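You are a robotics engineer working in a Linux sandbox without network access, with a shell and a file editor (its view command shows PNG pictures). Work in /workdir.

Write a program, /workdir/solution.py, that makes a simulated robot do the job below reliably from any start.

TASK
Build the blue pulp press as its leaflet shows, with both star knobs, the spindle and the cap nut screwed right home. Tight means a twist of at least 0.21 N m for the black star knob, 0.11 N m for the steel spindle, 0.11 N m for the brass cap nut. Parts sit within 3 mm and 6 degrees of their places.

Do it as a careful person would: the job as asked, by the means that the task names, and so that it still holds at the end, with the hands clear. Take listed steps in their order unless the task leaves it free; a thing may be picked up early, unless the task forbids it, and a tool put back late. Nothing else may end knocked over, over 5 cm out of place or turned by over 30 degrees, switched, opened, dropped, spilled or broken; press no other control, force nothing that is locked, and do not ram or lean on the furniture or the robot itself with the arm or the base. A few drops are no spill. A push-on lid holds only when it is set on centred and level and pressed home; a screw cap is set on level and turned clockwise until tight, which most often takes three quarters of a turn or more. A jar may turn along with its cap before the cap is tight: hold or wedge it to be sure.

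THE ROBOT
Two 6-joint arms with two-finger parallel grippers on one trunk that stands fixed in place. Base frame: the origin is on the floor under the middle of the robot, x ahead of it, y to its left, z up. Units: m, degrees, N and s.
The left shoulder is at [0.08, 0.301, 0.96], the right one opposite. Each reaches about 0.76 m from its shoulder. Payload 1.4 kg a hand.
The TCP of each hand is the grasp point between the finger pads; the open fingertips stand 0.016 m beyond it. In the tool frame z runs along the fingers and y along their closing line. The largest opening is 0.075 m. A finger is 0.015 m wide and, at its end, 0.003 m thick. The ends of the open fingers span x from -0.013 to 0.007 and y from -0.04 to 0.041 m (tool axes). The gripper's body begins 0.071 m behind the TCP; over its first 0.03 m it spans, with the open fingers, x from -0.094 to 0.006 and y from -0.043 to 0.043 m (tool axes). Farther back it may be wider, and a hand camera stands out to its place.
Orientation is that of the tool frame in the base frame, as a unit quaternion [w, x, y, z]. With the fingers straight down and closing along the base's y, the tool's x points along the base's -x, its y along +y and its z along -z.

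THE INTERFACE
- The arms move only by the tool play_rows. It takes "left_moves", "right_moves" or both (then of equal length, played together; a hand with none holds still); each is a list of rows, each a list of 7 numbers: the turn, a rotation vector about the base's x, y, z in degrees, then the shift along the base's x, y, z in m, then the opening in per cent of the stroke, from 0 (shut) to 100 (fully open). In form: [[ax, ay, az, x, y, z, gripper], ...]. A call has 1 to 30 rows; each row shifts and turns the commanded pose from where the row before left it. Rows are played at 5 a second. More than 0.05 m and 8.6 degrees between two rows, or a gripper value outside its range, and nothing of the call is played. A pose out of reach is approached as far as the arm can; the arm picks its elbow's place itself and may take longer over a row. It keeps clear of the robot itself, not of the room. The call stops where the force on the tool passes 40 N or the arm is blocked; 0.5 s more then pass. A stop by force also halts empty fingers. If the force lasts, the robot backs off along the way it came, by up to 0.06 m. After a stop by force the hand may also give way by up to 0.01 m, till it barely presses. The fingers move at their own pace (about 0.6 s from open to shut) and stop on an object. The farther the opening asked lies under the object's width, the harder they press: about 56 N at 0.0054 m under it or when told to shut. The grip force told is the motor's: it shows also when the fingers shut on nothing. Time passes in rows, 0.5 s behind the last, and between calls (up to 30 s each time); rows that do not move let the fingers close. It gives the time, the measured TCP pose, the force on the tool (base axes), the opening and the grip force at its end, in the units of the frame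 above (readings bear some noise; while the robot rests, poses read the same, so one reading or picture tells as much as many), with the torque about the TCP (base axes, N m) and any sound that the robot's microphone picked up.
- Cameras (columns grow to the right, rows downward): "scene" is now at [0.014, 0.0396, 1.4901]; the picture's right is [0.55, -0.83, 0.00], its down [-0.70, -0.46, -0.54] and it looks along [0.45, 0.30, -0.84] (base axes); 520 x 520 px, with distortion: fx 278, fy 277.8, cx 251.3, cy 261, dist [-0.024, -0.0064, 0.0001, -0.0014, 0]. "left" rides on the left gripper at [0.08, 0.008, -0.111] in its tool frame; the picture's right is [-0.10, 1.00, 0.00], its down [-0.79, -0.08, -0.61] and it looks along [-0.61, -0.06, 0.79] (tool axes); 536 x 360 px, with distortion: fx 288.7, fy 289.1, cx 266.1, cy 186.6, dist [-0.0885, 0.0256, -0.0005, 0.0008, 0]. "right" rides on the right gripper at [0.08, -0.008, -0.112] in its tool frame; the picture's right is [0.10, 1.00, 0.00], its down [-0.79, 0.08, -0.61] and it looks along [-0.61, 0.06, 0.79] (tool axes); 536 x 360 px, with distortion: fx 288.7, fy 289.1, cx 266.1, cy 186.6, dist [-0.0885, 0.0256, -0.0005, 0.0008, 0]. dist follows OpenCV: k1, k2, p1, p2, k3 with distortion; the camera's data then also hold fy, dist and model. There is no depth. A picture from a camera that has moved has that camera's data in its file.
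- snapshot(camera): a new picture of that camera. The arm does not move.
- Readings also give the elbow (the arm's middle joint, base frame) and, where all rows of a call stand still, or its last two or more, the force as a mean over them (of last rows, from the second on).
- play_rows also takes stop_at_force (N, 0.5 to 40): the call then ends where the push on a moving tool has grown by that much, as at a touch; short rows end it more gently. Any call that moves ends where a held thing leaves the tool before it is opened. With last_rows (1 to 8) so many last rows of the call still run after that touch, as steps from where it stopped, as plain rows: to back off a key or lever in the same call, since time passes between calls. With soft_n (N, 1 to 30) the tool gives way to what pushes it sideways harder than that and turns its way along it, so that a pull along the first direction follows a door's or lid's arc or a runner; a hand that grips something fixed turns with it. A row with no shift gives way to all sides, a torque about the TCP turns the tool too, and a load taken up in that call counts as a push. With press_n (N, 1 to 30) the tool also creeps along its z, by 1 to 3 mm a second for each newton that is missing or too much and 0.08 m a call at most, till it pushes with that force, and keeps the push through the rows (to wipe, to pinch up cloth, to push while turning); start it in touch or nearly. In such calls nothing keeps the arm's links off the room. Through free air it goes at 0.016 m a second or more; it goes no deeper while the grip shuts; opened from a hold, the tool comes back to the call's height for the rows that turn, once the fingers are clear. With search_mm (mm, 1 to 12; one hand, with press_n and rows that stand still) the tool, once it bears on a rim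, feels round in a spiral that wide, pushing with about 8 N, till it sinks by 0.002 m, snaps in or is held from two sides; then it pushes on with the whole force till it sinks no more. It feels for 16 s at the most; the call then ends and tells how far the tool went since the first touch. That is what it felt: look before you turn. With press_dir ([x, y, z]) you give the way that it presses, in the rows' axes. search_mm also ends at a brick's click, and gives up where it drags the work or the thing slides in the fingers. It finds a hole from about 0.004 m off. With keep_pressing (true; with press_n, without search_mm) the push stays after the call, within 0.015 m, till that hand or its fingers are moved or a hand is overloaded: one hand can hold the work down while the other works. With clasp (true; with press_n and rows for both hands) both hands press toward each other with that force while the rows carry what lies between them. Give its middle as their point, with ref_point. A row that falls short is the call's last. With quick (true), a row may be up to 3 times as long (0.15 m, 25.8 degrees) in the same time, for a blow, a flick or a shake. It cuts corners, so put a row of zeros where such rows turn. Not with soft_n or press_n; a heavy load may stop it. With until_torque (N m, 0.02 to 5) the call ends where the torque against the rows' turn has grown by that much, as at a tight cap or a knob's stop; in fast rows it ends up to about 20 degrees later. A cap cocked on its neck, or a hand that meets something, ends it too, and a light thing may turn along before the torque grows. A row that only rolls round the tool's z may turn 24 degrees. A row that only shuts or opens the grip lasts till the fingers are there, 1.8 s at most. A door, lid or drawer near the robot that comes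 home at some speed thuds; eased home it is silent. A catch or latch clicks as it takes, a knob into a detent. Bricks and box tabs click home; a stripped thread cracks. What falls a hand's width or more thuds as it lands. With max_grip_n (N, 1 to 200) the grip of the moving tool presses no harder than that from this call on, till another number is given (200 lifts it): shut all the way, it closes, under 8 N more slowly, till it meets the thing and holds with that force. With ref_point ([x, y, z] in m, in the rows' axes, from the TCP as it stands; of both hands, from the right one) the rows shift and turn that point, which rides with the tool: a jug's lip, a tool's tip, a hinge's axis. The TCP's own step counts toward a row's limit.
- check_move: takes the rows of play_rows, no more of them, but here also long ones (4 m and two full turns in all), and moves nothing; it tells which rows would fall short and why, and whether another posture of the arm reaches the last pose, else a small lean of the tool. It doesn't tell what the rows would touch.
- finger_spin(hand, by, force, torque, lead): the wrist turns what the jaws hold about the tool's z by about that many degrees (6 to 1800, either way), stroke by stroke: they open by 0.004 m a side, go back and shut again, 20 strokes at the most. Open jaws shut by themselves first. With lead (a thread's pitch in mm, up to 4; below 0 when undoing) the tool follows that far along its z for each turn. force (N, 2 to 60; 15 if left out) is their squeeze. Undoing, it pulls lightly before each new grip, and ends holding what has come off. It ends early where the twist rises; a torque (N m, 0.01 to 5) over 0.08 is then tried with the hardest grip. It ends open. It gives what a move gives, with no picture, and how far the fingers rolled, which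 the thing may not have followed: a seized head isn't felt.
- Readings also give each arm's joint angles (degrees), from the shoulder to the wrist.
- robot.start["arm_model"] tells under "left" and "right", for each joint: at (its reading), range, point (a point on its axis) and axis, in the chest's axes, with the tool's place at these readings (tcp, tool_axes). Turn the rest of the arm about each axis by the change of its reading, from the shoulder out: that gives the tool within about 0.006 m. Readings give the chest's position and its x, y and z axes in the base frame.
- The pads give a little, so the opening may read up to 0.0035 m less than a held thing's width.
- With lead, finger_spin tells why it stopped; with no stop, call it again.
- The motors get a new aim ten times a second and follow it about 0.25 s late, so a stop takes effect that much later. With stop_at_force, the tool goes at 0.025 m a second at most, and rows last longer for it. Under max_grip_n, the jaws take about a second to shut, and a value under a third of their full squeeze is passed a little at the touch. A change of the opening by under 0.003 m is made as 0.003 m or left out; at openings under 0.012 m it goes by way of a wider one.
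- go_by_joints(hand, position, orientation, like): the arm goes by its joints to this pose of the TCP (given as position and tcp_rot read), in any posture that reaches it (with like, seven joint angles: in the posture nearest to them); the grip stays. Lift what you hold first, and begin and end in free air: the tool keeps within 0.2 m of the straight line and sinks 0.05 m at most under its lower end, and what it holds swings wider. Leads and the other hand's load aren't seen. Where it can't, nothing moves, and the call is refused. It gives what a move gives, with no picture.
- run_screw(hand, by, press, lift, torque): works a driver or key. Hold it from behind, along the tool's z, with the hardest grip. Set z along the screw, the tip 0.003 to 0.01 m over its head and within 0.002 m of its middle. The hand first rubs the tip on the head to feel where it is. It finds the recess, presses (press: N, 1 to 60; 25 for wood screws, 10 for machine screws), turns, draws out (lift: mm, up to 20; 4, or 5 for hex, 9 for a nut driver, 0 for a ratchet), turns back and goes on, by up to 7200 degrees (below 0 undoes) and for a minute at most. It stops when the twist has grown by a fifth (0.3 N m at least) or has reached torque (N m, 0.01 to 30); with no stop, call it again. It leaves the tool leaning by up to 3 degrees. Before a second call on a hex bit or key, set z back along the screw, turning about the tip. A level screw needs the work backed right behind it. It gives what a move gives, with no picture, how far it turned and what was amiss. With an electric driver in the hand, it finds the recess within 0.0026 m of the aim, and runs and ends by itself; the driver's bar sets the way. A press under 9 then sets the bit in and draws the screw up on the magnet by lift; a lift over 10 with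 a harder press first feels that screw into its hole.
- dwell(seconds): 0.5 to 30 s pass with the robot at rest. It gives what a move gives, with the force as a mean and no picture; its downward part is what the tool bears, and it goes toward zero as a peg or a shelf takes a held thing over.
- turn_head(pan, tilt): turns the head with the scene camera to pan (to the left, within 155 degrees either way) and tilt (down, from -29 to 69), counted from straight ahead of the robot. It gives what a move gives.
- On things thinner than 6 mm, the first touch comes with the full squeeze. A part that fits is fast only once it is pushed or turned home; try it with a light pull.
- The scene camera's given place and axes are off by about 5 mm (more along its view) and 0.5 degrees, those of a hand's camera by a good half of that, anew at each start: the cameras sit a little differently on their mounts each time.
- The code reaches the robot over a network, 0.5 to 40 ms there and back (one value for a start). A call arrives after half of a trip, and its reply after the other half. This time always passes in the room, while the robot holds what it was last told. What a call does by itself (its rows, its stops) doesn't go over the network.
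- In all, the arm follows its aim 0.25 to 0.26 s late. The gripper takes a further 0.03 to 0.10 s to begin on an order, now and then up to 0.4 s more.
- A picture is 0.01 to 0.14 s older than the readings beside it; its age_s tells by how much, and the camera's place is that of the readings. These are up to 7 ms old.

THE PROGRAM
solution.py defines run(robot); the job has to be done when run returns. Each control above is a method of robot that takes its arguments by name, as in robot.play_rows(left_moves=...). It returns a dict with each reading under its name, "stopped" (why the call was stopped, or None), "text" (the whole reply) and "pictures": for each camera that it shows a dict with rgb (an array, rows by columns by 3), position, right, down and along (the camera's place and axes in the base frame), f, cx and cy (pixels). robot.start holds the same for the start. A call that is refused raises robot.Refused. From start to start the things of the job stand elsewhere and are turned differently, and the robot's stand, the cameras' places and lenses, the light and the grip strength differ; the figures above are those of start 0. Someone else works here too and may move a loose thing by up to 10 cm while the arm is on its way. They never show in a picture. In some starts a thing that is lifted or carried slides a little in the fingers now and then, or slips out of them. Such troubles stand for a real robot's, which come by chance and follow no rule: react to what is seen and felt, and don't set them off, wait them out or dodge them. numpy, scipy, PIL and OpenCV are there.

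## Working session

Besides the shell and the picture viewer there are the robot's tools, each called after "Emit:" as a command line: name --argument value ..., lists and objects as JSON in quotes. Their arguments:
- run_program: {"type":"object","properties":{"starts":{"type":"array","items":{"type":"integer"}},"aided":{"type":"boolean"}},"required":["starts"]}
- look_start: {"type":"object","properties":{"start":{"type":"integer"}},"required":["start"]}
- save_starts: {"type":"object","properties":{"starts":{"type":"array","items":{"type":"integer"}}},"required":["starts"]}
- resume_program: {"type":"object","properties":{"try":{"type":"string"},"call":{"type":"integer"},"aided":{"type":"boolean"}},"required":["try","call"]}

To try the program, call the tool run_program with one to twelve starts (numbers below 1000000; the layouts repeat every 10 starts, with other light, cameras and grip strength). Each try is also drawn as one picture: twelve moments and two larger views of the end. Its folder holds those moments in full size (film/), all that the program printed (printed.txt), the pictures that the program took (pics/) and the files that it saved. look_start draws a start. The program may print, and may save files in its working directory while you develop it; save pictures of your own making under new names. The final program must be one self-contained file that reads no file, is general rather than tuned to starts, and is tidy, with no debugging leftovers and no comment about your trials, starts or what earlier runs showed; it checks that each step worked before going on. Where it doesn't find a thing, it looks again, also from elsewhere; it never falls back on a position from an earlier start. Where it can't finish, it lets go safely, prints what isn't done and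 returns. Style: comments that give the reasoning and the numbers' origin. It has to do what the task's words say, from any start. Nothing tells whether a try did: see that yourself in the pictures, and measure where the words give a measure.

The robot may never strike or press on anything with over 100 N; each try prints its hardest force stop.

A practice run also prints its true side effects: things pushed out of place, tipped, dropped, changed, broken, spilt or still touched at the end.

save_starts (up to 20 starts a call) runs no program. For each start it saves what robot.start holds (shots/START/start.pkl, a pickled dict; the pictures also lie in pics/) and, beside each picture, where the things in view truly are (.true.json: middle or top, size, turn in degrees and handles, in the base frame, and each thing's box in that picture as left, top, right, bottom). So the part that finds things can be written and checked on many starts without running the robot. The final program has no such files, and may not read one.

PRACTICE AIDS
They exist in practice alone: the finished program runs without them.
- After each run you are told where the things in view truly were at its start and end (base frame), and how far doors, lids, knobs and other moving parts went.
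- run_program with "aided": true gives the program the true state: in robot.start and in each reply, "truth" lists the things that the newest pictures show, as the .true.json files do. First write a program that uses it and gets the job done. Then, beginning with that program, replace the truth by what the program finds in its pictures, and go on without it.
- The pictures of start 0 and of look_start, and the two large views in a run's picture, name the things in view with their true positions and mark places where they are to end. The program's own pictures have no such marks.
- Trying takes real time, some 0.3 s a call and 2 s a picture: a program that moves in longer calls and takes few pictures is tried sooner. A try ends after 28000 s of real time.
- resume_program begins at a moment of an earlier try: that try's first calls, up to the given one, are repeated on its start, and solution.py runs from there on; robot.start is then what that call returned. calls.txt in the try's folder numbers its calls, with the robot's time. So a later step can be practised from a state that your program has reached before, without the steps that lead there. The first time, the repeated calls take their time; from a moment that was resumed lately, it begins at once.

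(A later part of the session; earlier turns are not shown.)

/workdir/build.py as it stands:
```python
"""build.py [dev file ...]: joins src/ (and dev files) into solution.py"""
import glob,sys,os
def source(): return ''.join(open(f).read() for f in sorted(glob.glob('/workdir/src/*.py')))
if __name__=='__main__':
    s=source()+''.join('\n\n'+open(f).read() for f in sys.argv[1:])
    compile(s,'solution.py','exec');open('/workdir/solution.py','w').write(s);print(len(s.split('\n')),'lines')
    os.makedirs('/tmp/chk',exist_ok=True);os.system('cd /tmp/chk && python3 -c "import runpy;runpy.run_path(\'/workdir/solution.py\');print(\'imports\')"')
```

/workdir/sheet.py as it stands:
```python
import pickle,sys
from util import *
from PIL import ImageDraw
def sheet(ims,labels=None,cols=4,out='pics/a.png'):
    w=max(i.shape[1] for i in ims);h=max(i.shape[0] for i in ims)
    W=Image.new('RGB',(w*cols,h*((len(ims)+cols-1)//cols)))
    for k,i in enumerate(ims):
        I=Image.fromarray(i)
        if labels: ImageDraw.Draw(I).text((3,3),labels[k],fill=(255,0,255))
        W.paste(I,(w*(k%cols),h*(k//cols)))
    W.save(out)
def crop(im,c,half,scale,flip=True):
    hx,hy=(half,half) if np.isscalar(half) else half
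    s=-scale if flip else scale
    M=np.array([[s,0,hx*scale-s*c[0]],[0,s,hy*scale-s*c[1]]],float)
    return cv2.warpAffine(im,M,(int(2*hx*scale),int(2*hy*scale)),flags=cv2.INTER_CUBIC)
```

```bash
cd /workdir && cat src/80_handling.py; cat dev/cfg.py dev/t_go.py dev/log.py
```

```text
# ------------------------------------------------------------------- taking and setting down

FAIR = np.array([2.5, 2.5, 3, 1.2 * MM, 1.2 * MM, 3 * MM])      # near enough for open fingers
SPUN = dict(knob=10, dish=3, yoke=1)    # degrees by which a part's turn may be misjudged


def height(thing, seat):
    return carried(inverse(seat.T), thing.T[:3, 3])[2]


def slack(part):
    """How well a part is lined up before it goes in. The yoke's eyes are 75 mm from its
    middle, so that 0.4 degrees of turn use up half of their play."""
    twist = {0: 8, 1: 2, 2: 0.4}[part.turns]
    return np.array([2, 2, twist, 0.45 * part.play * MM, 0.45 * part.play * MM, 2.5 * MM])


class Handling(Planner):

    def press(self):
        return [t for t in self.things if self.base in t.chain()]

    def eye_on(self, arm, thing, reach):
        """Finds, in a new picture, where a thing and its neighbours are from the hand.
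        Returns the share of the thing's edges that it shows."""
        view = self.look(arm)
        others = [t for t in self.things if t is not thing and t.name not in ("leaflet", "spindle")
                  and norm(t.T[:3, 3] - thing.T[:3, 3]) < 0.2 + t.shape.radius]
        if thing.name == "spindle" and not thing.parent:
            self.place_view(view)
            merit, seen = self.match_spindle([view], spot_under(thing, self.table), 4 + 2 * reach)
            self.note("lying", view, [seen], merit, gap(thing.T, seen.T))
            if merit < 4:
                return 0
            turned, thing.T = seen.T[:3, 2] @ thing.T[:3, 2] < 0.9, seen.T
            if turned:
                raise Mishap("the spindle lies the other way")
        else:
            hunt([view], self.press() if thing.parent else [thing], self.things, arm.hand,
                 twist_grid(*[(sliding(axis, 1.5), reach) for axis in view.camera.T[:3, :2].T]))
        freedom = {t: spread((0, 0, 1), (2, 2, 0)) for t in others if t not in self.press()}
        freedom[arm.hand] = spread(0.4, 3)
        freedom[thing] = spread((0, 0, 5), (0.15, 0.15, 2) if thing.parent else (3, 3, 0))
        if thing.name in SPUN:
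            hunt([view], [thing], self.things, thing,
                 twist_grid((turning(thing.T[:3, 2], SPUN[thing.name] / 2), 7)))
        found = fit([view], [thing] + others, self.things, freedom, (6, 6, 4, 4, 3, 2, 2))[0]
        arm.believe()
        self.note("eye", view, others + [thing], found[thing])
        return found[thing]

    def surround(self, arm, thing, grasp, spin, spare):
        """Brings the open fingers down round a thing, along the plane of their pads."""
        def tool(rise):
            T = thing.T @ grasp.tool(spin)
            up = UP - T[2, 1] * T[:3, 1]
            return shift(*(rise * up / up[2])) @ T

        clear = max(top(thing) - carried(tool(0), PINCH)[2] + 0.018, 0.02)   # tips over its top
        self.park(self.other(arm))
        arm.asked = grasp.gape(spare)
        rises = np.arange(clear + 0.03, 0.019, -0.01)
        hovers = arm.joints(np.array([tool(rise) for rise in rises]))
        highest = np.minimum(arm.leeway(hovers), 3).argmax()
        clear = min(clear, rises[highest])
        self.travel(arm, hovers[highest])
        if self.eye_on(arm, thing, 6) < 0.3:
            raise Lost(thing, f"the {thing.name} is not where it was")
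        arm.move(arm.line(tool(clear)), 0.5)
        if self.eye_on(arm, thing, 2) < 0.3:
            raise Lost(thing, f"the {thing.name} is not where it was")
        arm.trim(tool(clear), FAIR * [1, 1, 1, 1.5, 1.5, 2], PINCH, 5)
        arm.move(arm.line(tool(2 * MM)), 0.25)
        if arm.trim(tool(0.5 * MM), np.r_[FAIR[:5], 1.2 * MM], PINCH, 6) > 4:
            raise Lost(thing, f"the fingers don't get round the {thing.name}")

    def rake(self, thing, arm, hook, end):
        """Draws a part nearer with the shut fingertips."""
        tool = lambda T, rise: shift(*thing.T[:3, 3] + rise * UP) @ T
        clear, tip = top(thing) - self.table + 0.015, TIP[:3, 3]
        pull = ((end - hook) @ TIP)[:3, 3]
        self.park(self.other(arm))
        arm.grip(0, 10)
        self.travel(arm, arm.joints(tool(hook, clear)))
        for reach in (6, 2):
            if self.eye_on(arm, thing, reach) < 0.3:
                raise Lost(thing, f"the {thing.name} is not where it was")
            arm.trim(tool(hook, clear), FAIR, tip, 5)
        arm.move(arm.line(tool(hook, 0)), 0.2, free=False)
        arm.trim(tool(hook, -MM), FAIR * [2, 2, 2, 1.5, 1.5, 0.4], tip, 4)
        arm.move(arm.line(tool(end, -MM)), 0.2, free=False)
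        arm.move(arm.line(shift(*-pull / 15) @ arm.hand.T), 0.2, free=False)
        thing.T = shift(*pull) @ thing.T
        arm.rise(clear + 0.02)
        self.find_again(thing)

    def take(self, thing, carry):
        arm, grasp = carry.arm, carry.grasp
        self.surround(arm, thing, grasp, carry.spin, 0.018)
        arm.grip(0, PARTS[thing.name].squeeze)
        self.note("grip", gap(thing.T @ grasp.tool(carry.spin), arm.hand.T), arm.opening)
        if abs(arm.opening - (grasp.width - MM)) > 4 * MM:
            raise Lost(thing, f"the fingers missed the {thing.name}")
        rise = 0.05 if thing.parent is None else PARTS[thing.name].entry * MM + 0.03
        thing.attach(arm.hand)
        arm.held, arm.gripped = thing, arm.opening
        # The pads have centred it and set it square to themselves.
        planned, y = inverse(grasp.tool(carry.spin)), np.array([0, 1, 0])
        pivot = shift(*carried(inverse(planned), PINCH))
        off, axis = gap(planned @ pivot, thing.local @ pivot), planned[:3, 2] * (1 - y)
        off = np.r_[off[:3] * y + (off[:3] @ axis) * axis, off[3:] * (1 - y)]
        thing.local = nudged(planned @ pivot, off) @ inverse(pivot)
        arm.rise(rise, 0.4)
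        self.check_hold(arm)

    def slip(self, arm, mm, degrees):
        """The freedom of a part between the pads: it may slide along them and swing about
        the closing line."""
        thing, (x, y, z) = arm.held, arm.hand.T[:3, :3].T
        pinch = carried(arm.hand.T, PINCH) - thing.T[:3, 3]
        return np.array([sliding(x, mm), sliding(z, mm), turning(y, degrees, pinch),
                         sliding(y, 1 if thing.name == "knob" else 0.4), turning(x, 0.3, pinch),
                         turning(z, 0.3, pinch),
                         turning(thing.T[:3, 2], SPUN.get(thing.name, 0))]).T

    def check_hold(self, arm):
        """Measures how the part lies in the fingers."""
        thing, view = arm.held, self.look(arm)
        if arm.opening < arm.gripped / 2:
            raise Mishap(f"the {thing.name} has slipped out")
        A = self.slip(arm, 1, 1.5).T
        hunt([view], [thing], [thing], thing, twist_grid(
            (A[0], 4), (A[1], 3), (A[2], 3), (A[6], 3 * (thing.name in ("knob", "dish")))))
        found = fit([view], [thing], [thing], {thing: self.slip(arm, 1.5, 2)}, (6, 4, 4, 3, 2, 2))[0]
        self.note("hold", view, thing, found[thing])
        if found[thing] < 0.25:
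            raise Mishap(f"the {thing.name} is not seen in the hand")

    def post_watcher(self, arm, point):
        """A hand's camera looks along its fingers and can't tell depth; so the other hand
        watches from the side, and from a new place each time. Returns the arms with a view."""
        watcher, thing = self.other(arm), arm.held
        watcher.asked = WIDEST
        Q, cameras = self.vantages(watcher, point, 0.15, 0.36, 30000)
        eyes, own = cameras[:, :3, 3], carried(arm.hand.T, arm.mount[:3, 3]) - point
        skin = carried(thing.T, thing.shape.skin)
        P = np.r_[skin[::1 + len(skin) // 20], point + Tube.ring(0.02, 0)[0][::6]]
        hands, balls = self.in_the_way(watcher)
        known = [t for t in self.things if t is not thing] + [hands[1 + self.arms.index(arm)]]
        merit = self.share_in_view(watcher, cameras, P) ** 2 / norm(eyes - point)
        merit *= 0.1 + np.abs(np.sin(np.radians(bearing(eyes - point) - bearing(own))))
        merit *= np.minimum(norm(eyes - carried(watcher.hand.T, watcher.mount[:3, 3])), 0.12)
        best = np.argsort(-merit)[:60]
        merit = [merit[k] * in_sight(P, eyes[k], known, balls).mean() ** 2 for k in best]
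        for k in best[np.argsort(merit)[::-1][:3]]:
            if self.travel(watcher, Q[k], insist=False):
                return [arm, watcher]
        return [arm]

    def sight_press(self, arms, thing, freedom, reach):
        """Fits the hands and one part against the press, in new pictures. Returns the shares
        of the edges found of the press and of that part."""
        views = [self.look(arm) for arm in arms]
        press = [t for t in self.press() if t is not thing]
        for view in views if reach else ():
            hunt([view], press, self.things, view.camera.parent, twist_grid(
                *[(sliding(axis, 1.2), reach) for axis in view.camera.T[:3, :2].T]))
        free = {arm.hand: spread(0.4, 3) if reach else spread(0.2, 1.5) for arm in arms}
        free.update({t: spread((0, 0, 0.3), (0.3, 0.3, 0.3)) for t in press if t is not self.base})
        free[thing] = freedom
        found, in_view, _ = fit(views, press + [thing], self.things, free, (6, 6, 4, 4, 3, 3, 2, 2))
        if thing is arms[0].held and len(arms) > 1:
            # Along the holder's line of sight the fit may have caught on the wrong edges.
            first, hand = {frame: frame.local for frame in free}, arms[0].hand
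            depth = unit((thing.T[:3, 3] - views[0].eye) * [1, 1, 0])
            hunt(views[1:], [thing], self.things, hand, twist_grid(
                (sliding(depth, 0.6), 12), (sliding(UP, 0.8), 4), (turning(hand.T[:3, 1], 1), 3)))
            second = fit(views, press + [thing], self.things, free, (4, 4, 3, 3, 2, 2))
            if second[0][thing] > found[thing]:
                found, in_view, _ = second
            else:
                for frame, local in first.items():
                    frame.local = local
        for arm in arms:
            arm.believe()
        of_press = np.average([found[t] for t in press], weights=[in_view[t] for t in press])
        self.note("sight", views, press + [thing], (of_press, found[thing]))
        return of_press, found[thing]

    def sight_hold(self, arms, reach=0):
        thing = arms[0].held
        of_press, of_part = self.sight_press(arms, thing, self.slip(arms[0], 1.5, 2), reach)
        if of_press < 0.35:
            raise Lost(self.base, "the press is not where it was")
        if of_part < 0.35:
            self.check_hold(arms[0])

    def placing(self, carry, place):
        """The tool's pose that has the held part so high over a place, as it now lies in the
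        fingers."""
        thing, turns = carry.arm.held, PARTS[carry.arm.held.name].turns
        turned = bearing((carry.grasp.tool(carry.spin_there) @ thing.local)[:3, 0])
        turned -= wrapped(turned, 360 / turns) if turns else 0
        return lambda rise: shift(z=rise) @ place.T @ turn("z", turned) @ inverse(thing.local)

    def set_down(self, carry):
        """Puts the held part on the table, aiming 5 mm under it to be sure of the touch."""
        arm, tool = carry.arm, self.placing(carry, Frame(carry.stop))
        self.travel(arm, arm.joints(tool(0.04)))
        arm.move(arm.line(tool(0.008)), 0.3)
        arm.trim(tool(0.008), FAIR * [1, 1, 3, 3, 3, 1], PINCH, 4)
        arm.sink(0.013, PINCH)
        thing = self.release(arm, None, 0.04)
        thing.T = carry.stop @ turn("z", bearing((inverse(carry.stop) @ thing.T)[:3, 0]))

    def enter(self, arm, tool, seat):
        """Lines the held part up over its place and lowers it till its host guides it.
        Returns the arms that have a view of it."""
        thing = arm.held
        part, hover = PARTS[thing.name], 4 * MM
        entry, free = part.entry * MM, (part.entry - part.thread) * MM

        def poised():
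            q = arm.joints(shift(*aside) @ tool(entry))
            return arm.pose(arm.sunk(q, -hover, thing.local[:3, 3]))

        # Should the pictures mislead, later tries are made farther, nearer and to the sides.
        for tried, (far, left) in enumerate([(0, 0), (0, 0), (1, 0), (0, 0), (-1, 0), (0, 1),
                                             (0, -1), (2, 0), (-2, 0)]):
            if tried in (0, 3):
                arms = self.post_watcher(arm, carried(seat.T, [0, 0, entry]))
                self.sight_hold(arms, 6)
            heading = turn("z", bearing(arm.hand.T[:3, 2]))
            aside = carried(heading, [far, left, 0]) * part.play * MM
            for _ in range(3):
                if norm(gap(arm.hand.T, poised())[3:]) > 4 * MM:
                    arm.move([arm.joints(poised())], 0.15)
                arm.trim(poised(), slack(part), thing.local[:3, 3])
                self.sight_hold(arms)
                miss = gap(thing.T, poised() @ thing.local)
                self.note("miss", miss)
                if np.abs(miss / slack(part)).max() < 1.4:
                    break
            over = height(thing, seat) - entry
            arm.sink(over + min(free + MM, 7 * MM), thing.local[:3, 3])
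            depth = entry - height(thing, seat)
            self.note("depth", depth, gap(thing.T, seat.T))
            if depth > min(free - 1.5 * MM, 3.5 * MM):
                return arms
            arm.move([arm.sunk(arm.q, -hover - depth - 2 * MM, thing.local[:3, 3])], 0.15, free=False)
        raise Mishap(f"the {thing.name} won't go in")

    def insert(self, carry, seat):
        arm, thing = carry.arm, carry.arm.held
        part, tool = PARTS[thing.name], self.placing(carry, seat)
        entry, rest = part.entry * MM, part.thread * MM
        self.travel(arm, arm.joints(tool(entry + 0.03)))
        arm.move(arm.line(tool(entry + 0.014)), 0.3)
        arms = self.enter(arm, tool, seat)
        if height(thing, seat) > rest + 4 * MM:
            arm.move(arm.line(tool(rest + 2 * MM)), 0.2, free=False)
        # Its guide leaves it some play, and the plays of a stack add up: so centre it.
        centred = tool(height(thing, seat))
        arm.trim(centred, FAIR * [1, 1, 1, 0.7, 0.7, 1], thing.local[:3, 3], 4)
        arm.sink(max(height(thing, seat) - rest, 0) + 2 * MM, thing.local[:3, 3])
        self.note("seat", gap(thing.T, seat.T))
        self.release(arm, self.base, np.clip(entry + 0.03, 0.04, 0.07))
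        self.check_seat(arms, thing, seat, rest)

    def check_seat(self, arms, thing, seat, rise):
        """Makes sure that a part sits `rise` over its seat, with a margin on what the task allows."""
        spin = bearing((inverse(seat.T) @ thing.T)[:3, 0])
        thing.T = seat.T @ shift(z=rise) @ turn("z", spin)
        found = self.sight_press(arms, thing, spread((1.5, 1.5, 3), (1.5, 1.5, 2)), 2)[1]
        off, turns = gap(seat.T @ shift(z=rise), thing.T), PARTS[thing.name].turns
        spin = bearing((inverse(seat.T) @ thing.T)[:3, 0])
        self.note("set", thing.name, off[3:] * 1e3, lean(thing.T), spin, found)
        if found < 0.3:
            raise Lost(thing, f"the {thing.name} is not seen in its place")
        if (norm(off[3:5]) > 2.3 * MM or abs(off[5]) > (2 + 3 * (rise > 0)) * MM or lean(thing.T) > 4
                or turns and abs(wrapped(spin, 360 / turns)) > 4.5):
            raise Mishap(f"the {thing.name} sits askew")
        thing.T = seat.T @ shift(*inverse(seat.T)[:3, :3] @ off[3:] * [1, 1, rise > 0]) @ shift(z=rise) @ turn("z", spin)

    def release(self, arm, parent, rise):
        thing = arm.held
        arm.relax()
        arm.grip(arm.opening + 0.01)
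        arm.held = None
        thing.attach(parent)
        arm.rise(rise)
        return thing
LIMIT[0]=3600
LOW=('cup','dish','disc','basket','ram')
SKIP={42:LOW+('knob',),49:LOW+('knob',),46:LOW+('knob',),43:LOW+('knob',),40:('cup','knob'),41:LOW}
STRESS={43:'spindle',46:'spindle',42:'nut',49:'nut',40:'nut'}
LENIENT=('spindle','wheel','nut')
_advance=Job.advance
def advance(s,thing,seat):
    r=_advance(s,thing,seat)
    if r: say('   truth',truth_of(s,thing.name));checkpoint(s,thing.name)
    if r and thing.name==STRESS.get(START): stress(s,thing,seat,np.arange(2,40,2.5))
    return r
Job.advance=advance
def stress(s,thing,seat,levels):
    arm,grasp,spins=s.plan_strokes(thing,seat)
    s.surround(arm,thing,grasp,spins[0]-bearing((inverse(seat.T)@thing.T)[:3,0]),0.014)
    axis=pose(seat.T[:3,:3],thing.T[:3,3]);arm.grip(0,56);T0=arm.hand.T;k=arm.name
    try:
      for a in levels:
        q=arm.joints(axis@grasp.tool(spins[0]-a));arm.play(arm.aims_along([q]),3);r=s.robot.last
        say('   stress',a,'turned',round(-bearing((arm.hand.T@inverse(T0))[:3,0]),1),'M',r[k+'_moment'],'F',r[k+'_ft_force'],'w',arm.opening)
    except Halted:pass
    arm.relax();arm.grip(grasp.gape(.014));s.eye_on(arm,thing,1);say('   truth',truth_of(s,thing.name),truth_of(s,'base'));arm.rise(.045)
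_screw=Screwing.screw
def screw(s,thing,seat):
    say('   truth before',truth_of(s,thing.name));_screw(s,thing,seat)
Screwing.screw=screw
_check=Handling.check_seat
def check_seat(s,arms,thing,seat,rise):
    try:_check(s,arms,thing,seat,rise)
    except Mishap as e:
        say('   truth',truth_of(s,thing.name))
        if thing.name not in LENIENT:raise
        say('   lenient',e);thing.T=seat.T@shift(z=height(thing,seat))
    if thing.name in LENIENT:
        for a in s.arms:s.look(a)
        t=truth_of(s,thing.name);say('   truth',t)
        if thing.name=='spindle' and t and not rise: thing.T=seat.T@shift(z=t[0][0][2]-.74-.043-.127)
Handling.check_seat=check_seat
_order=Job.order
Job.order=lambda s:[x for x in _order(s) if x[0].name not in SKIP.get(START,())]
_eye=Handling.eye_on
def eye_on(s,arm,thing,reach):
    r=_eye(s,arm,thing,reach)
    if thing.parent: say('   true z',[c[0][2] for c in truth_of(s,thing.name)])
    return r
Handling.eye_on=eye_on
def run(robot):
    R=Tap(robot);s=None
    try:
        s=Job(R);V=s.survey()
        dump(dict(s=s,V=V,truth=list(R.truth.values()),moves=MOVES),'log.pkl');checkpoint(s,'survey')
        say([(t.name,t.T[:3,3].round(3).tolist()) for t in s.things])
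        s.build()
    except Done as e:say('done',e)
    except Exception: say(traceback.format_exc())
    try: s.finish()
    except Exception: say(traceback.format_exc())
    dump(dict(moves=MOVES,calls=R.calls),'calls.pkl')
import pickle, time, traceback, re, resource
np.set_printoptions(suppress=True,precision=2,linewidth=170)
class Done(Exception):pass
LIMIT=[3600]
class Tap:
    def __init__(s,robot):
        s.r=robot;s.start=robot.start;s.Refused=robot.Refused;s.calls=[];s.truth={};s.last=robot.start;s.t0=time.time();s.note(robot.start)
    def note(s,r):
        T=r.get('truth') or []
        s.now=T
        for t in T: s.truth[(t['name'],tuple(np.round(t['centre'],3)))]=t
    def __getattr__(s,n):
        if n.startswith('__'): raise AttributeError(n)
        f=getattr(s.r,n)
        def g(**k):
            if time.time()-s.t0>LIMIT[0]: LIMIT[0]+=200;raise Done('wall limit')
            r=f(**k);s.note(r)
            if 't' in r and 'left_position' in r:s.last=r
            s.calls.append((n,k,{a:b for a,b in r.items() if a not in('pictures',)}))
            odd=[l for l in r.get('text','').split('\n') if re.search('sound|heard|thud|crack|click',l)]
            if r.get('stopped') or odd or 'out of reach' in r.get('text',''): say('   !',n,r.get('stopped'),odd,r.get('sound'),[(r.get(a+'_moment'),r.get(a+'_ft_force')) for a in SIDES if a+'_moves' in k])
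            return r
        return g
    def __reduce__(s): return (dict,())
MOVES=[]
_move=Arm.move
def move(self,corners,pace=1.0,free=True,*a,**k):
    q0=self.q.copy();r=_move(self,corners,pace,free,*a,**k)
    MOVES.append(dict(arm=self.name,q0=q0,goal=np.array(corners[-1]),q=self.q.copy(),aim=self.aim.copy(),read=self.reading.copy(),way=self.way.copy(),free=free,held=self.held and self.held.name,rest=k.get('rest',3),pace=pace));return r
Arm.move=move
def _gs(s): return {k:v for k,v in s.__dict__.items() if k!='slope'}
def _ss(s,d): s.__dict__.update(d);s.slope=slopes(s.rgb)
View.__getstate__=_gs;View.__setstate__=_ss
class Pk(pickle.Pickler):
    def persistent_id(s,o):
        if isinstance(o,Shape):
            for k,v in SHAPES.items():
                if v is o:return 'S'+k
        if o is TRUNK:return 'T'
        if isinstance(o,Tap):return 'R'
    def reducer_override(s,o):
        if isinstance(o,type) and o.__name__ in globals() and globals()[o.__name__] is o and o.__module__==Shape.__module__: return (eval,("__import__('builtins').SOL['%s']"%o.__name__,))
        return NotImplemented
import builtins;builtins.SOL=globals()
def dump(o,f):
    with open(f,'wb') as h: Pk(h).dump(o)
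LOGF=open('dev.txt','w')
def say(*a): print(*a,file=LOGF,flush=True)
import os
os.makedirs('my',exist_ok=True)
def overlay(v,subjects,things,sc=2,gamma=0.8):
    im=cv2.resize((255*(v.rgb/255.)**gamma).astype(np.uint8),None,fx=sc,fy=sc,interpolation=cv2.INTER_CUBIC)
    for t in subjects:
        P,uv,n,sh=v.edges(t,things)
        if not len(P):continue
        d,w=v.match(uv,n,2)
        for p,ok in zip(uv,(abs(d)<1)&(w>0.1)):
            x,y=((p+.5)*sc-.5).round().astype(int);im[y:y+2,x:x+2]=(0,255,0) if ok else (255,0,0)
    return im
NOTE=[0]
def fmt(x):
    if isinstance(x,np.ndarray) and x.shape==(6,): return str((x*[1,1,1,1e3,1e3,1e3]).round(1))
    if isinstance(x,(float,np.floating)): return '%.4f'%x if abs(x)<.1 else '%.2f'%x
    if isinstance(x,(tuple,list)): return ' '.join(map(fmt,x))
    return str(x)
def note(s,kind,*a):
    if a and (isinstance(a[0],View) or isinstance(a[0],list) and isinstance(a[0][0],View)):
        V=a[0] if isinstance(a[0],list) else [a[0]];S=a[1] if isinstance(a[1],list) else [a[1]];NOTE[0]+=1
        for i,v in enumerate(V): cv2.imwrite('my/%03d_%d.jpg'%(NOTE[0],i),overlay(v,S,s.things)[:,:,::-1])
        dump(dict(kind=kind,views=V,subjects=S,things=s.things,truth=s.robot.now,arms=s.arms),'my/%03d.pkl'%NOTE[0])
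        a=('#%d'%NOTE[0],)+a[2:]
        if S[-1].parent in [x.hand for x in s.arms] and S[-1].name in PARTS: a+=('inhand',(carried(S[-1].local,[0,0,PARTS[S[-1].name].pinch*MM])*1e3).round(1),np.degrees(np.arctan2(-S[-1].local[0,2],-S[-1].local[2,2])).round(1))
    say('[%d]'%(len(s.robot.calls)+s.robot.base),kind,fmt(a))
Room.note=note
Tap.base=0
_trim=Arm.trim
def trim(s,goal,slack,point=np.zeros(3),*aa,**k):
    o=[];p=s.play
    def play(*a,**k):
        p(*a,**k);o.append((gap(s.hand.T@shift(*point),goal@shift(*point))[3:]*1e3).round(1).tolist())
    o.append((gap(s.hand.T@shift(*point),goal@shift(*point))[3:]*1e3).round(1).tolist())
    s.play=play
    try: r=_trim(s,goal,slack,point,*aa,**k)
    finally: del s.play
    say('   trim',str(o[:-1]).replace(' ','').replace('],[',' '),'rot',gap(s.hand.T,goal)[:3].round(1));return r
Arm.trim=trim
def checkpoint(s,tag):
    n=len(s.robot.calls)+s.robot.base;dump(s,'my/at%d.pkl'%n);say('== checkpoint',tag,n,'t',s.robot.last['t'],'wall',round(time.time()-s.robot.t0),'cpu',round(time.process_time()),'MB',resource.getrusage(0).ru_maxrss//1000)
class Up(pickle.Unpickler):
    def persistent_load(s,k): return SHAPES[k[1:]] if k[0]=='S' else TRUNK if k=='T' else s.R
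def restore(R,f):
    u=Up(open(f,'rb'));u.R=R;R.base=int(f.split('/at')[1][:-4]);return u.load()
def truth_of(s,name):
    return [(t['centre'],t.get('yaw'),t.get('tilt')) for t in s.robot.now if t['name'].endswith(name)]
START=int(os.getcwd().split('start')[-1].split('/')[0]) if 'start' in os.getcwd() else -1
say('start',START,os.getcwd())
def true_pose(s,name):
    """truth of the newest pictures, in the program's frame"""
    T=list(s.robot.truth.values());b=[t for t in T if t['name'].endswith('base')][-1];t=[t for t in T if t['name'].endswith(name)][-1]
    TB=shift(*b['centre'][:2],.74)@turn('z',b['yaw']+0.)@at(y=29.5);c=np.array(t['centre'])
    P=shift(*c)@turn('z',t.get('yaw',0)+0.)@turn('y',-t['tilt'])@at(z=-43)
    return s.base.T@inverse(TB)@P
```

```bash
cd /workdir && cat off.py v3.py; for s in 40 41 42 43 46 49; do echo "=== $s"; grep -nE "lying|mishap|spindle #|glints|again|checkpoint|plan spindle|done|Trace|!" runs/023_start$s/dev.txt | cut -c1-170 | head -60; done
```

```text
"""offline helpers: from off import *"""
import sys,types,pickle,json,glob,time,os
import build
_m=types.ModuleType('solution');sys.modules['solution']=_m
open('/tmp/joined.py','w').write(build.source())
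exec(compile(build.source(),'/tmp/joined.py','exec'),_m.__dict__)
globals().update({k:v for k,v in _m.__dict__.items() if not k.startswith('__')})
from sheet import sheet,crop
np.set_printoptions(suppress=True,precision=2,linewidth=170)
class Still:
    def __init__(s,n): s.start=pickle.load(open(f'/workdir/shots/{n}/start.pkl','rb'))
    def snapshot(s,camera): return s.start
def true_things(T):
    out=[]
    for t in T:
        n=t['name'].split()[-1]
        if n not in SHAPES: continue
        c=np.array(t['centre']);Y=turn('z',t.get('yaw',0)+0.)
        if n=='spindle' and t.get('tilt',0)>30: P=shift(*c)@Y@turn('y',-t['tilt'])@at(z=-43)
        else:
            z=t['foot_top_z'][0] if 'foot_top_z' in t else c[2]-SHAPES[n].centre[2]
            P=shift(c[0],c[1],z)@Y@at(y={'base':29.5,'dish':14}.get(n,0))
        out.append(Thing(n,SHAPES[n],P))
    return out
def shot_truth(n):
    th={}
    for c in ['scene','left','right']:
        for t in json.load(open(f'/workdir/shots/{n}/pics/000_{c}.true.json'))['things']: th[(t['name'],tuple(t['centre']))]=t
    return list(th.values())
def overlay(v,subjects,things,sc=2,gamma=0.75,box=None):
    im=cv2.resize((255*(v.rgb/255.)**gamma).astype(np.uint8),None,fx=sc,fy=sc,interpolation=cv2.INTER_CUBIC)
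    for t in subjects:
        P,uv,n,sh=v.edges(t,things)
        if not len(P):continue
        d,w=v.match(uv,n,2)
        for p,ok in zip(uv,(abs(d)<1)&(w>0.1)):
            x,y=((p+.5)*sc-.5).round().astype(int);im[y:y+1+(sc>2),x:x+1+(sc>2)]=(0,255,0) if ok else (255,0,0)
    if box is not None:
        c=((v.project(box[0])+.5)*sc).astype(int);h=int(box[1]*sc);im=cv2.getRectSubPix(im,(2*h,2*h),(float(c[0]),float(c[1])))
    return im
import builtins;builtins.SOL=_m.__dict__
def _ss(s,d): s.__dict__.update(d);s.slope=slopes(s.rgb)
View.__setstate__=_ss
class Up(pickle.Unpickler):
    def persistent_load(s,k): return SHAPES[k[1:]] if k[0]=='S' else TRUNK if k=='T' else None
def load(f): return Up(open(f,'rb')).load()
"""v3.py run id...: raw and overlay side by side"""
import sys
from off import *
a=sys.argv[1:];d=glob.glob('runs/'+a[0])[0];ims=[];lab=[];H=int(os.environ.get('H',90));sc=int(os.environ.get('S',2))
for k in a[1:]:
    n=int(k.split(':')[0]);N=load(d+'/my/%03d.pkl'%n);t=N['subjects'][-1]
    for i,v in enumerate(N['views']):
        if ':' in k and int(k.split(':')[1])!=i:continue
        c=carried(t.T,t.shape.centre)
        for S in ([],N['subjects']):
            ims.append(overlay(v,S,N['things'],sc,0.8,(c,H)));lab.append('%d:%d %s %.0f'%(n,i,N['kind'],norm(v.eye-c)*1e3))
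sheet(ims,lab,int(os.environ.get('C',4)))
=== 40
15:[41] glints 18.40 14.80 10.40 5.10 7.70 1.90 5.60 4.80
16:[46] spindle #1 18.30
17:== checkpoint survey 46 t 136.1 wall 188 cpu 43 MB 390
39:== checkpoint dish 88 t 201.8 wall 268 cpu 50 MB 390
63:== checkpoint disc 133 t 272.8 wall 356 cpu 55 MB 390
84:== checkpoint basket 183 t 348.2 wall 462 cpu 61 MB 390
108:== checkpoint ram 245 t 438.2 wall 589 cpu 68 MB 390
126:== checkpoint pillar 281 t 501.6 wall 681 cpu 72 MB 390
147:== checkpoint pillar 324 t 570.7 wall 784 cpu 76 MB 390
217:[498] mishap the yoke won't go in
242:== checkpoint yoke 566 t 901.3 wall 1329 cpu 115 MB 390
244:[566] plan spindle 0.43 0 -50 180.00 0.0000 True
245:[571] lying #75 4.72 [ 0.   0.   6.  -0.8  7.8  0. ]
247:[571] mishap the spindle is not where it was
248:[573] glints 3.20 6.10 2.60 6.50 6.00 4.90 5.70 5.00 6.70 1.80
249:[580] spindle #77 8.44
250:[586] spindle #78 9.17
251:[590] spindle #79 3.75
252:[595] spindle #80 7.65
253:[602] spindle #81 0.53
254:[602] again #82 True
256:[602] plan spindle 0.69 0 185 142.50 195.00 False
257:[606] lying #83 8.02 [ -0.    0.  174.  -78.   64.3   0. ]
258:[606] mishap the spindle lies the other way
260:[606] plan spindle 0.72 0 180 210.00 202.50 False
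261:[608] lying #84 8.47 [-0.  -0.   0.  -1.4  3.4  0. ]
263:[608] mishap the spindle is not where it was
264:[612] glints 8.20 7.60 7.60 5.70 4.00 4.10 3.00 8.50 3.20 4.40 4.50
265:[619] spindle #86 10.53
266:[623] spindle #87 2.40
267:[629] spindle #88 3.71
268:[636] spindle #89 6.72
269:[641] spindle #90 10.94
270:[641] again #91 True
272:[641] plan spindle 0.29 0 180 180.00 195.00 False
273:[645] lying #92 5.26 [-0.   0.  42.  -7.4 37.4  0. ]
274:[645] mishap the spindle lies the other way
276:[646] plan spindle 0.32 0 180 180.00 195.00 False
277:[648] lying #93 8.48 [-0.   0.  18.  -7.4 16.1  0. ]
279:[650] lying #95 8.89 [ 0.   0.   1.  -2.9  0.   0. ]
284:[665] mishap the fingers missed the spindle
285:[669] glints 8.60 6.20 3.40 4.30 8.90 5.10 1.90 4.60 8.90 0.80 1.90
286:[676] spindle #97 7.60
287:[682] spindle #98 9.29
288:[685] spindle #99 1.13
289:[692] spindle #100 0.96
290:[694] spindle #101 1.24
291:[694] again #102 False
292:[694] glints 8.60 6.20 8.30 1.90
293:[697] spindle #103 1.02
294:[704] spindle #104 6.70
295:[708] spindle #105 -0.90
296:[708] again #106 False
297:[712] glints 6.90 5.20 8.20 4.40 4.00 0.40 4.60 1.50 3.40 9.50 2.40
298:[719] spindle #107 9.94
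299:[727] spindle #108 7.60
300:[729] spindle #109 2.35
301:[732] spindle #110 2.11
302:[738] spindle #111 7.89
303:[738] again #112 True
=== 41
15:[42] glints 5.50 16.80 16.20 4.10 5.70 6.00 6.40 7.70 4.00 -2.60 2.80
16:[46] spindle #1 14.48
17:== checkpoint survey 46 t 142.5 wall 198 cpu 44 MB 391
36:== checkpoint pillar 83 t 201.3 wall 268 cpu 47 MB 391
54:== checkpoint pillar 130 t 273.9 wall 368 cpu 49 MB 391
72:== checkpoint yoke 180 t 350.5 wall 482 cpu 52 MB 391
165:== checkpoint knob 367 t 753.8 wall 1242 cpu 61 MB 391
258:== checkpoint knob 528 t 1110.5 wall 1986 cpu 72 MB 391
260:[528] plan spindle 0.25 1 220 157.50 180.00 False
261:[531] lying #54 4.82 [ -0.   -0.  132.  -58.1 -49.4   0. ]
262:[531] mishap the spindle lies the other way
264:[531] plan spindle 0.70 1 120 0.0000 0.0000 False
265:[533] lying #55 6.36 [  -0.    -0.  -132.    57.2   50.8    0. ]
266:[533] mishap the spindle lies the other way
268:[533] plan spindle 0.20 1 220 157.50 195.00 False
269:[535] lying #56 4.25 [ -0.   -0.  138.  -55.4 -50.1   0. ]
270:[535] mishap the spindle lies the other way
272:[535] plan spindle 0.57 1 115 0.0000 0.0000 False
273:[538] lying #57 6.13 [  -0.    -0.  -138.    58.5   49.2    0. ]
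274:[538] mishap the spindle lies the other way
276:[538] plan spindle 0.23 1 210 180.00 180.00 False
277:[540] lying #58 3.54 [-0.   0.  -6.   6.7  4.7  0. ]
278:[540] mishap the spindle is not where it was
279:[542] glints 5.20 4.70 5.10 3.50 3.10 1.00 1.00 5.20 2.70 4.20 3.50
280:[548] spindle #59 5.77
281:[553] spindle #60 5.27
282:[559] spindle #61 1.22
283:[561] spindle #62 2.27
284:[561] again #63 False
285:[561] glints 5.20 5.10 4.70 3.10 3.50
286:[565] spindle #64 7.41
287:[569] spindle #65 4.43
288:[572] spindle #66 0.96
289:[572] again #67 False
290:[575] glints 3.90 4.80 1.90 4.30 4.90 6.10 7.70 -2.90 -4.00 2.40
291:[577] spindle #68 0.95
292:[582] spindle #69 12.01
293:[584] spindle #70 1.90
294:[587] spindle #71 2.44
295:[589] spindle #72 0.89
296:[589] again #73 True
298:[589] plan spindle 0.62 1 -70 180.00 180.00 False
299:[592] lying #74 4.71 [ 0.   0.   0.   1.8 -3.1  0. ]
301:[594] lying #76 4.01 [   0.    -0.  -178.6  -86.9  -34.7    0. ]
302:[594] mishap the spindle lies the other way
304:[595] plan spindle 0.56 1 115 0.0000 0.0000 False
305:[597] lying #77 4.30 [  0.    0.  180.   82.5  33.7   0. ]
306:[597] mishap the spindle lies the other way
308:[597] plan spindle 0.55 1 -70 180.00 180.00 False
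309:[599] lying #78 4.10 [   0.     0.  -180.   -82.5  -33.7    0. ]
310:[599] mishap the spindle lies the other way
312:[599] plan spindle 0.56 1 115 0.0000 0.0000 False
313:[601] lying #79 4.10 [ 0.  -0.  -0.   0.2 -0.9  0. ]
315:[601] mishap the spindle is not where it was
316:[603] glints 5.80 6.30 5.70 1.60 3.10 1.90 5.10 4.20 1.90 4.90
317:[608] spindle #81 10.09
318:[610] spindle #82 2.00
319:[612] spindle #83 2.28
320:[615] spindle #84 1.57
321:[621] spindle #85 -1.67
=== 42
15:[45] glints 14.50 11.80 14.10 4.50 2.50 4.30 4.00 14.70 -0.40
16:[51] spindle #1 11.14
17:[56] spindle #2 0.62
18:[61] spindle #3 1.71
19:[63] spindle #4 1.58
20:[66] spindle #5 -0.51
21:== checkpoint survey 66 t 189.1 wall 225 cpu 50 MB 390
23:[70] lying #6 6.64 [  0.    0.  -78.   43.8  -0.9   0. ]
24:[70] mishap the spindle lies the other way
26:[72] plan spindle 0.24 1 215 225.00 180.00 False
27:   ! play_rows stopped in row 15 (right hand): the arm was blocked (hand on something outside); the commanded pose is now the measured one [] None [([-0.08, -0.04, -0.
28:[79] mishap the right arm stopped in row 15 (right hand): the arm was blocked (hand on something outside); the commanded pose is now the measured one
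30:[81] plan spindle 0.19 1 215 225.00 180.00 False
31:   ! play_rows stopped in row 8 (right hand): the arm was blocked (hand on something outside); the commanded pose is now the measured one [] None [([-0.19, 0.08, -0.36
32:[84] mishap the right arm stopped in row 8 (right hand): the arm was blocked (hand on something outside); the commanded pose is now the measured one
34:[86] plan spindle 0.19 1 215 225.00 180.00 False
35:[89] lying #7 5.15 [   0.     0.  -114.   -15.5  -53.2    0. ]
36:[89] mishap the spindle lies the other way
54:== checkpoint pillar 131 t 335.8 wall 401 cpu 75 MB 449
72:== checkpoint pillar 169 t 398.6 wall 480 cpu 77 MB 449
93:== checkpoint yoke 220 t 473.9 wall 579 cpu 81 MB 449
94:[225] lying #27 7.51 [ -0.    0.  120.   20.6  66.2   0. ]
95:[225] mishap the spindle lies the other way
96:[232] lying #28 7.43 [ -0.    0.    6.  -11.9  -9.2   0. ]
99:[239] lying #30 7.24 [-0.   0.  -2.3  0.6 -3.6  0. ]
103:[257] glints 4.70 5.80 3.70 6.90 2.30 4.40 6.40 0.30 -0.90 0.0000
104:[263] spindle #32 10.47
105:[268] spindle #33 11.27
106:[274] spindle #34 11.37
107:[280] spindle #35 1.89
108:[285] spindle #36 -0.28
109:[285] again #37 True
110:[290] lying #38 7.36 [ -0.    0.  -18.   17.8 -19.1   0. ]
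113:[297] lying #40 7.54 [ 0.   0.  -7.4  5.4 -8.5  0. ]
117:[311] glints 4.80 5.80 2.90 6.60 4.80 -0.80 5.60 -0.20 0.0000
118:[316] spindle #42 11.11
119:[320] spindle #43 9.88
120:[325] spindle #44 6.48
121:[330] spindle #45 0.30
122:[333] spindle #46 0.78
123:[333] again #47 True
124:[337] lying #48 8.25 [  0.   -0.  -78.   36.1 -12.4   0. ]
125:[337] mishap the spindle lies the other way
126:[342] lying #49 10.28 [-0.   0.   6.   1.1  5.1  0. ]
129:[347] lying #51 9.66 [ 0.   0.  -2.4  0.6 -4.1  0. ]
133:[356] glints 5.70 8.50 8.50 8.10 5.90 7.60 4.60 3.60
134:[362] spindle #53 11.68
135:[365] spindle #54 2.38
136:[368] spindle #55 -1.43
137:[368] again #56 True
138:[372] lying #57 11.71 [  0.   -0.  -12.    8.7 -18.    0. ]
141:[379] lying #59 12.13 [ 0.   0.   2.1 -0.4  2.1  0. ]
145:[396] glints 3.50 6.60 6.30 1.10 4.00 3.30 2.00 1.30 2.50 4.00
146:[403] spindle #61 11.40
147:[408] spindle #62 3.31
148:[411] spindle #63 0.22
149:[415] spindle #64 5.07
150:[418] spindle #65 0.98
151:[418] again #66 True
152:[418] mishap no hand gets at the spindle
=== 43
17:[57] glints 6.90 7.40 2.70 6.30 7.60 5.40 4.80 2.60
18:[62] spindle #1 5.57
19:[67] spindle #2 4.03
20:[72] spindle #3 12.97
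21:[76] spindle #4 5.20
22:[81] spindle #5 0.81
23:== checkpoint survey 81 t 236.7 wall 268 cpu 60 MB 436
45:== checkpoint pillar 126 t 305.0 wall 350 cpu 64 MB 437
66:== checkpoint pillar 179 t 382.0 wall 455 cpu 66 MB 438
87:== checkpoint yoke 231 t 461.5 wall 567 cpu 70 MB 439
89:[231] plan spindle 0.37 1 180 180.00 202.50 False
90:[237] lying #27 5.75 [  0.   -0.  174.   43.7 -82.4   0. ]
91:[237] mishap the spindle lies the other way
93:[237] plan spindle 0.56 1 185 172.50 165.00 False
94:[239] lying #28 5.89 [   0.    -0.  -174.   -43.9   82.3    0. ]
95:[239] mishap the spindle lies the other way
97:[239] plan spindle 0.30 1 180 180.00 195.00 False
98:[241] lying #29 5.70 [  0.   -0.  174.   41.7 -76.4   0. ]
99:[241] mishap the spindle lies the other way
101:[241] plan spindle 0.42 1 185 172.50 157.50 False
102:[243] lying #30 5.50 [0.  0.  6.  5.1 4.4 0. ]
104:[245] lying #32 5.20 [ -0.    0.  166.3 -36.4  79.5   0. ]
105:[245] mishap the spindle lies the other way
107:[246] plan spindle 0.53 1 180 195.00 202.50 False
108:[248] lying #33 6.35 [ -0.   -0.   12.  -13.3  -6.    0. ]
110:[250] lying #35 5.20 [-0.  -0.  -6.   7.1  1.8  0. ]
118:[267] plan spindle 0.41 1 70 0.0000 345.00 True
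119:[269] lying #38 10.58 [-0.4  0.7  0.   2.9  3.7  0. ]
121:[271] lying #40 8.99 [-0.  -0.  -0.2 -1.  -0.3  0. ]
197:== checkpoint spindle 429 t 940.8 wall 1360 cpu 103 MB 444
245:== checkpoint wheel 503 t 1043.9 wall 1527 cpu 110 MB 445
325:== checkpoint nut 676 t 1481.5 wall 2422 cpu 121 MB 450
=== 46
16:[39] glints 21.90 3.30 14.80 21.50 2.50 7.10 9.20 9.80 0.50
17:[43] spindle #1 19.91
18:== checkpoint survey 43 t 134.8 wall 196 cpu 47 MB 389
40:== checkpoint pillar 91 t 209.4 wall 290 cpu 50 MB 389
61:== checkpoint pillar 137 t 278.1 wall 374 cpu 53 MB 389
85:== checkpoint yoke 211 t 374.2 wall 511 cpu 58 MB 389
87:[211] plan spindle 0.70 1 185 135.00 165.00 False
88:[217] lying #24 10.43 [-0.   0.  -6.  -6.7  2.7  0. ]
90:[219] lying #26 8.12 [-0.   0.  -3.6 -2.9  2.5  0. ]
95:[229] mishap the fingers missed the spindle
96:[235] glints 9.00 9.20 9.70 8.90 9.20 6.30 4.00 2.60
97:[239] spindle #28 10.53
98:[243] spindle #29 9.83
99:[247] spindle #30 8.51
100:[251] spindle #31 -1.53
101:[257] spindle #32 3.15
102:[257] again #33 True
104:[257] plan spindle 0.29 0 210 150.00 180.00 False
105:[261] lying #34 4.32 [ -0.    0.   -6.  -12.7   6.7   0. ]
107:[261] mishap the spindle is not where it was
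108:[265] glints 9.50 9.40 7.00 8.70 9.20 0.50 3.50
109:[270] spindle #36 11.43
110:[276] spindle #37 4.53
111:[280] spindle #38 -2.79
112:[280] again #39 True
114:[280] plan spindle 0.41 1 185 127.50 157.50 False
115:[283] lying #40 7.59 [ 0.   0.   0.  -3.9 -2.   0. ]
117:[285] lying #42 8.84 [ 0.  -0.  -5.5 -8.2 -1.8  0. ]
124:[304] plan spindle 0.50 0 50 322.50 30.00 True
125:[308] lying #45 12.01 [30.6 17.7 -0.  -0.3 -5.   0. ]
127:[310] lying #47 10.71 [ 0.   0.   1.5 -0.9  0.1  0. ]
131:[320] mishap the fingers don't get round the spindle
132:[323] glints 8.30 5.60 8.30 3.40 0.30 1.10 4.20 0.10 0.80 4.20 2.80
133:[328] spindle #49 13.93
134:[331] spindle #50 1.46
135:[336] spindle #51 2.17
136:[339] spindle #52 -1.40
137:[344] spindle #53 0.55
138:[344] again #54 True
139:[344] plan spindle 0.53 0 65 0.0000 22.50 True
140:[346] lying #55 12.61 [ -0.    0.  -12.    5.5   4.5   0. ]
142:[348] lying #57 8.49 [   0.    -0.  -179.   -80.   -24.3    0. ]
143:[348] mishap the spindle lies the other way
145:[349] plan spindle 0.74 1 180 202.50 202.50 False
146:[353] lying #58 10.24 [  0.    0.  180.   79.7  25.1   0. ]
147:[353] mishap the spindle lies the other way
148:[354] plan spindle 0.46 0 65 0.0000 22.50 True
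149:[358] lying #59 9.34 [-0.   0.   0.   1.9 -1.2  0. ]
151:[360] lying #61 8.24 [ -0.    0.  179.2 -81.5 -25.7   0. ]
152:[360] mishap the spindle lies the other way
154:[361] plan spindle 0.63 1 115 0.0000 0.0000 False
155:[365] lying #62 5.58 [  0.    0.  180.   85.7  23.1   0. ]
156:[365] mishap the spindle lies the other way
158:[366] plan spindle 0.36 0 70 352.50 45.00 True
159:[370] lying #63 11.26 [-0.   0.   0.  -4.1  0.8  0. ]
161:[372] lying #65 11.14 [ 0.   0.   0.1  1.8 -1.2  0. ]
238:== checkpoint spindle 541 t 1145.2 wall 1503 cpu 150 MB 389
289:== checkpoint wheel 654 t 1291.6 wall 1723 cpu 158 MB 389
297:[668] mishap no clear way for the right arm
423:== checkpoint nut 877 t 1726.0 wall 2502 cpu 172 MB 392
=== 49
15:[40] glints 11.90 7.90 5.40 5.20 4.80 5.60 9.70 15.30 5.20 2.00
16:[44] spindle #1 13.50
17:[50] spindle #2 5.92
18:[52] spindle #3 1.96
19:[55] spindle #4 0.49
20:[60] spindle #5 -0.43
21:== checkpoint survey 60 t 172.4 wall 222 cpu 50 MB 392
29:[82] again #8 True
36:[105] again #11 True
43:[130] again #14 True
50:[151] again #17 True
57:[175] again #20 True
75:== checkpoint pillar 215 t 470.2 wall 528 cpu 70 MB 468
93:== checkpoint pillar 254 t 535.8 wall 615 cpu 72 MB 468
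111:== checkpoint yoke 290 t 595.2 wall 693 cpu 75 MB 468
113:[290] plan spindle 0.67 0 180 210.00 202.50 False
114:[295] lying #39 8.44 [ 0.  -0.   6.   3.3 -8.4  0. ]
116:[297] lying #41 5.79 [-0.  -0.  -1.1  6.1 -1.1  0. ]
123:[315] plan spindle 0.60 0 65 7.50 15.00 True
124:[317] lying #44 4.70 [  2.9  -7.7  41.9 -46.3 -25.6   0. ]
125:[317] mishap the spindle lies the other way
126:[317] plan spindle 0.50 0 70 0.0000 15.00 True
127:[319] lying #45 9.82 [ -0.   -0.  -48.   19.4  28.7   0. ]
128:[319] mishap the spindle lies the other way
129:[319] plan spindle 0.55 0 70 0.0000 15.00 True
130:[321] lying #46 11.61 [-0.   0.   6.  -6.6  0.3  0. ]
132:[323] lying #48 12.74 [ 0.   0.   1.4 -1.2  0.   0. ]
230:== checkpoint spindle 575 t 1161.7 wall 1664 cpu 94 MB 468
231:   ! play_rows stopped in row 6 (left hand): the held thing left the tool; the commanded pose is now the measured one [] None [([-0.04, -0.06, 0.01], [0.2, 1.1, -3.4]
232:[578] mishap the left arm stopped in row 6 (left hand): the held thing left the tool; the commanded pose is now the measured one
239:[602] again #68 True
246:[630] again #71 True
253:[648] again #74 True
260:[671] again #77 True
267:[696] again #80 True
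274:[720] again #83 True
281:[746] again #86 True
282:[746] mishap no hand gets at the wheel
284:[748] again #87 True
285:[748] mishap no hand gets at the wheel
287:[752] again #88 True
288:[752] mishap no hand gets at the wheel
290:[756] again #89 True
291:[756] mishap no hand gets at the wheel
293:[758] again #90 True
294:Traceback (most recent call last):
```

```bash
cd /workdir && H=80 S=3 C=4 python3 v3.py 023_start41 54 55 74 76 79 1:0 1:1 69:0 && cp pics/a.png pics/b.png && H=80 S=3 C=4 python3 v3.py 023_start40 75 83 84 92 93 95 1:0 1:1
```

```text
(no output)
```

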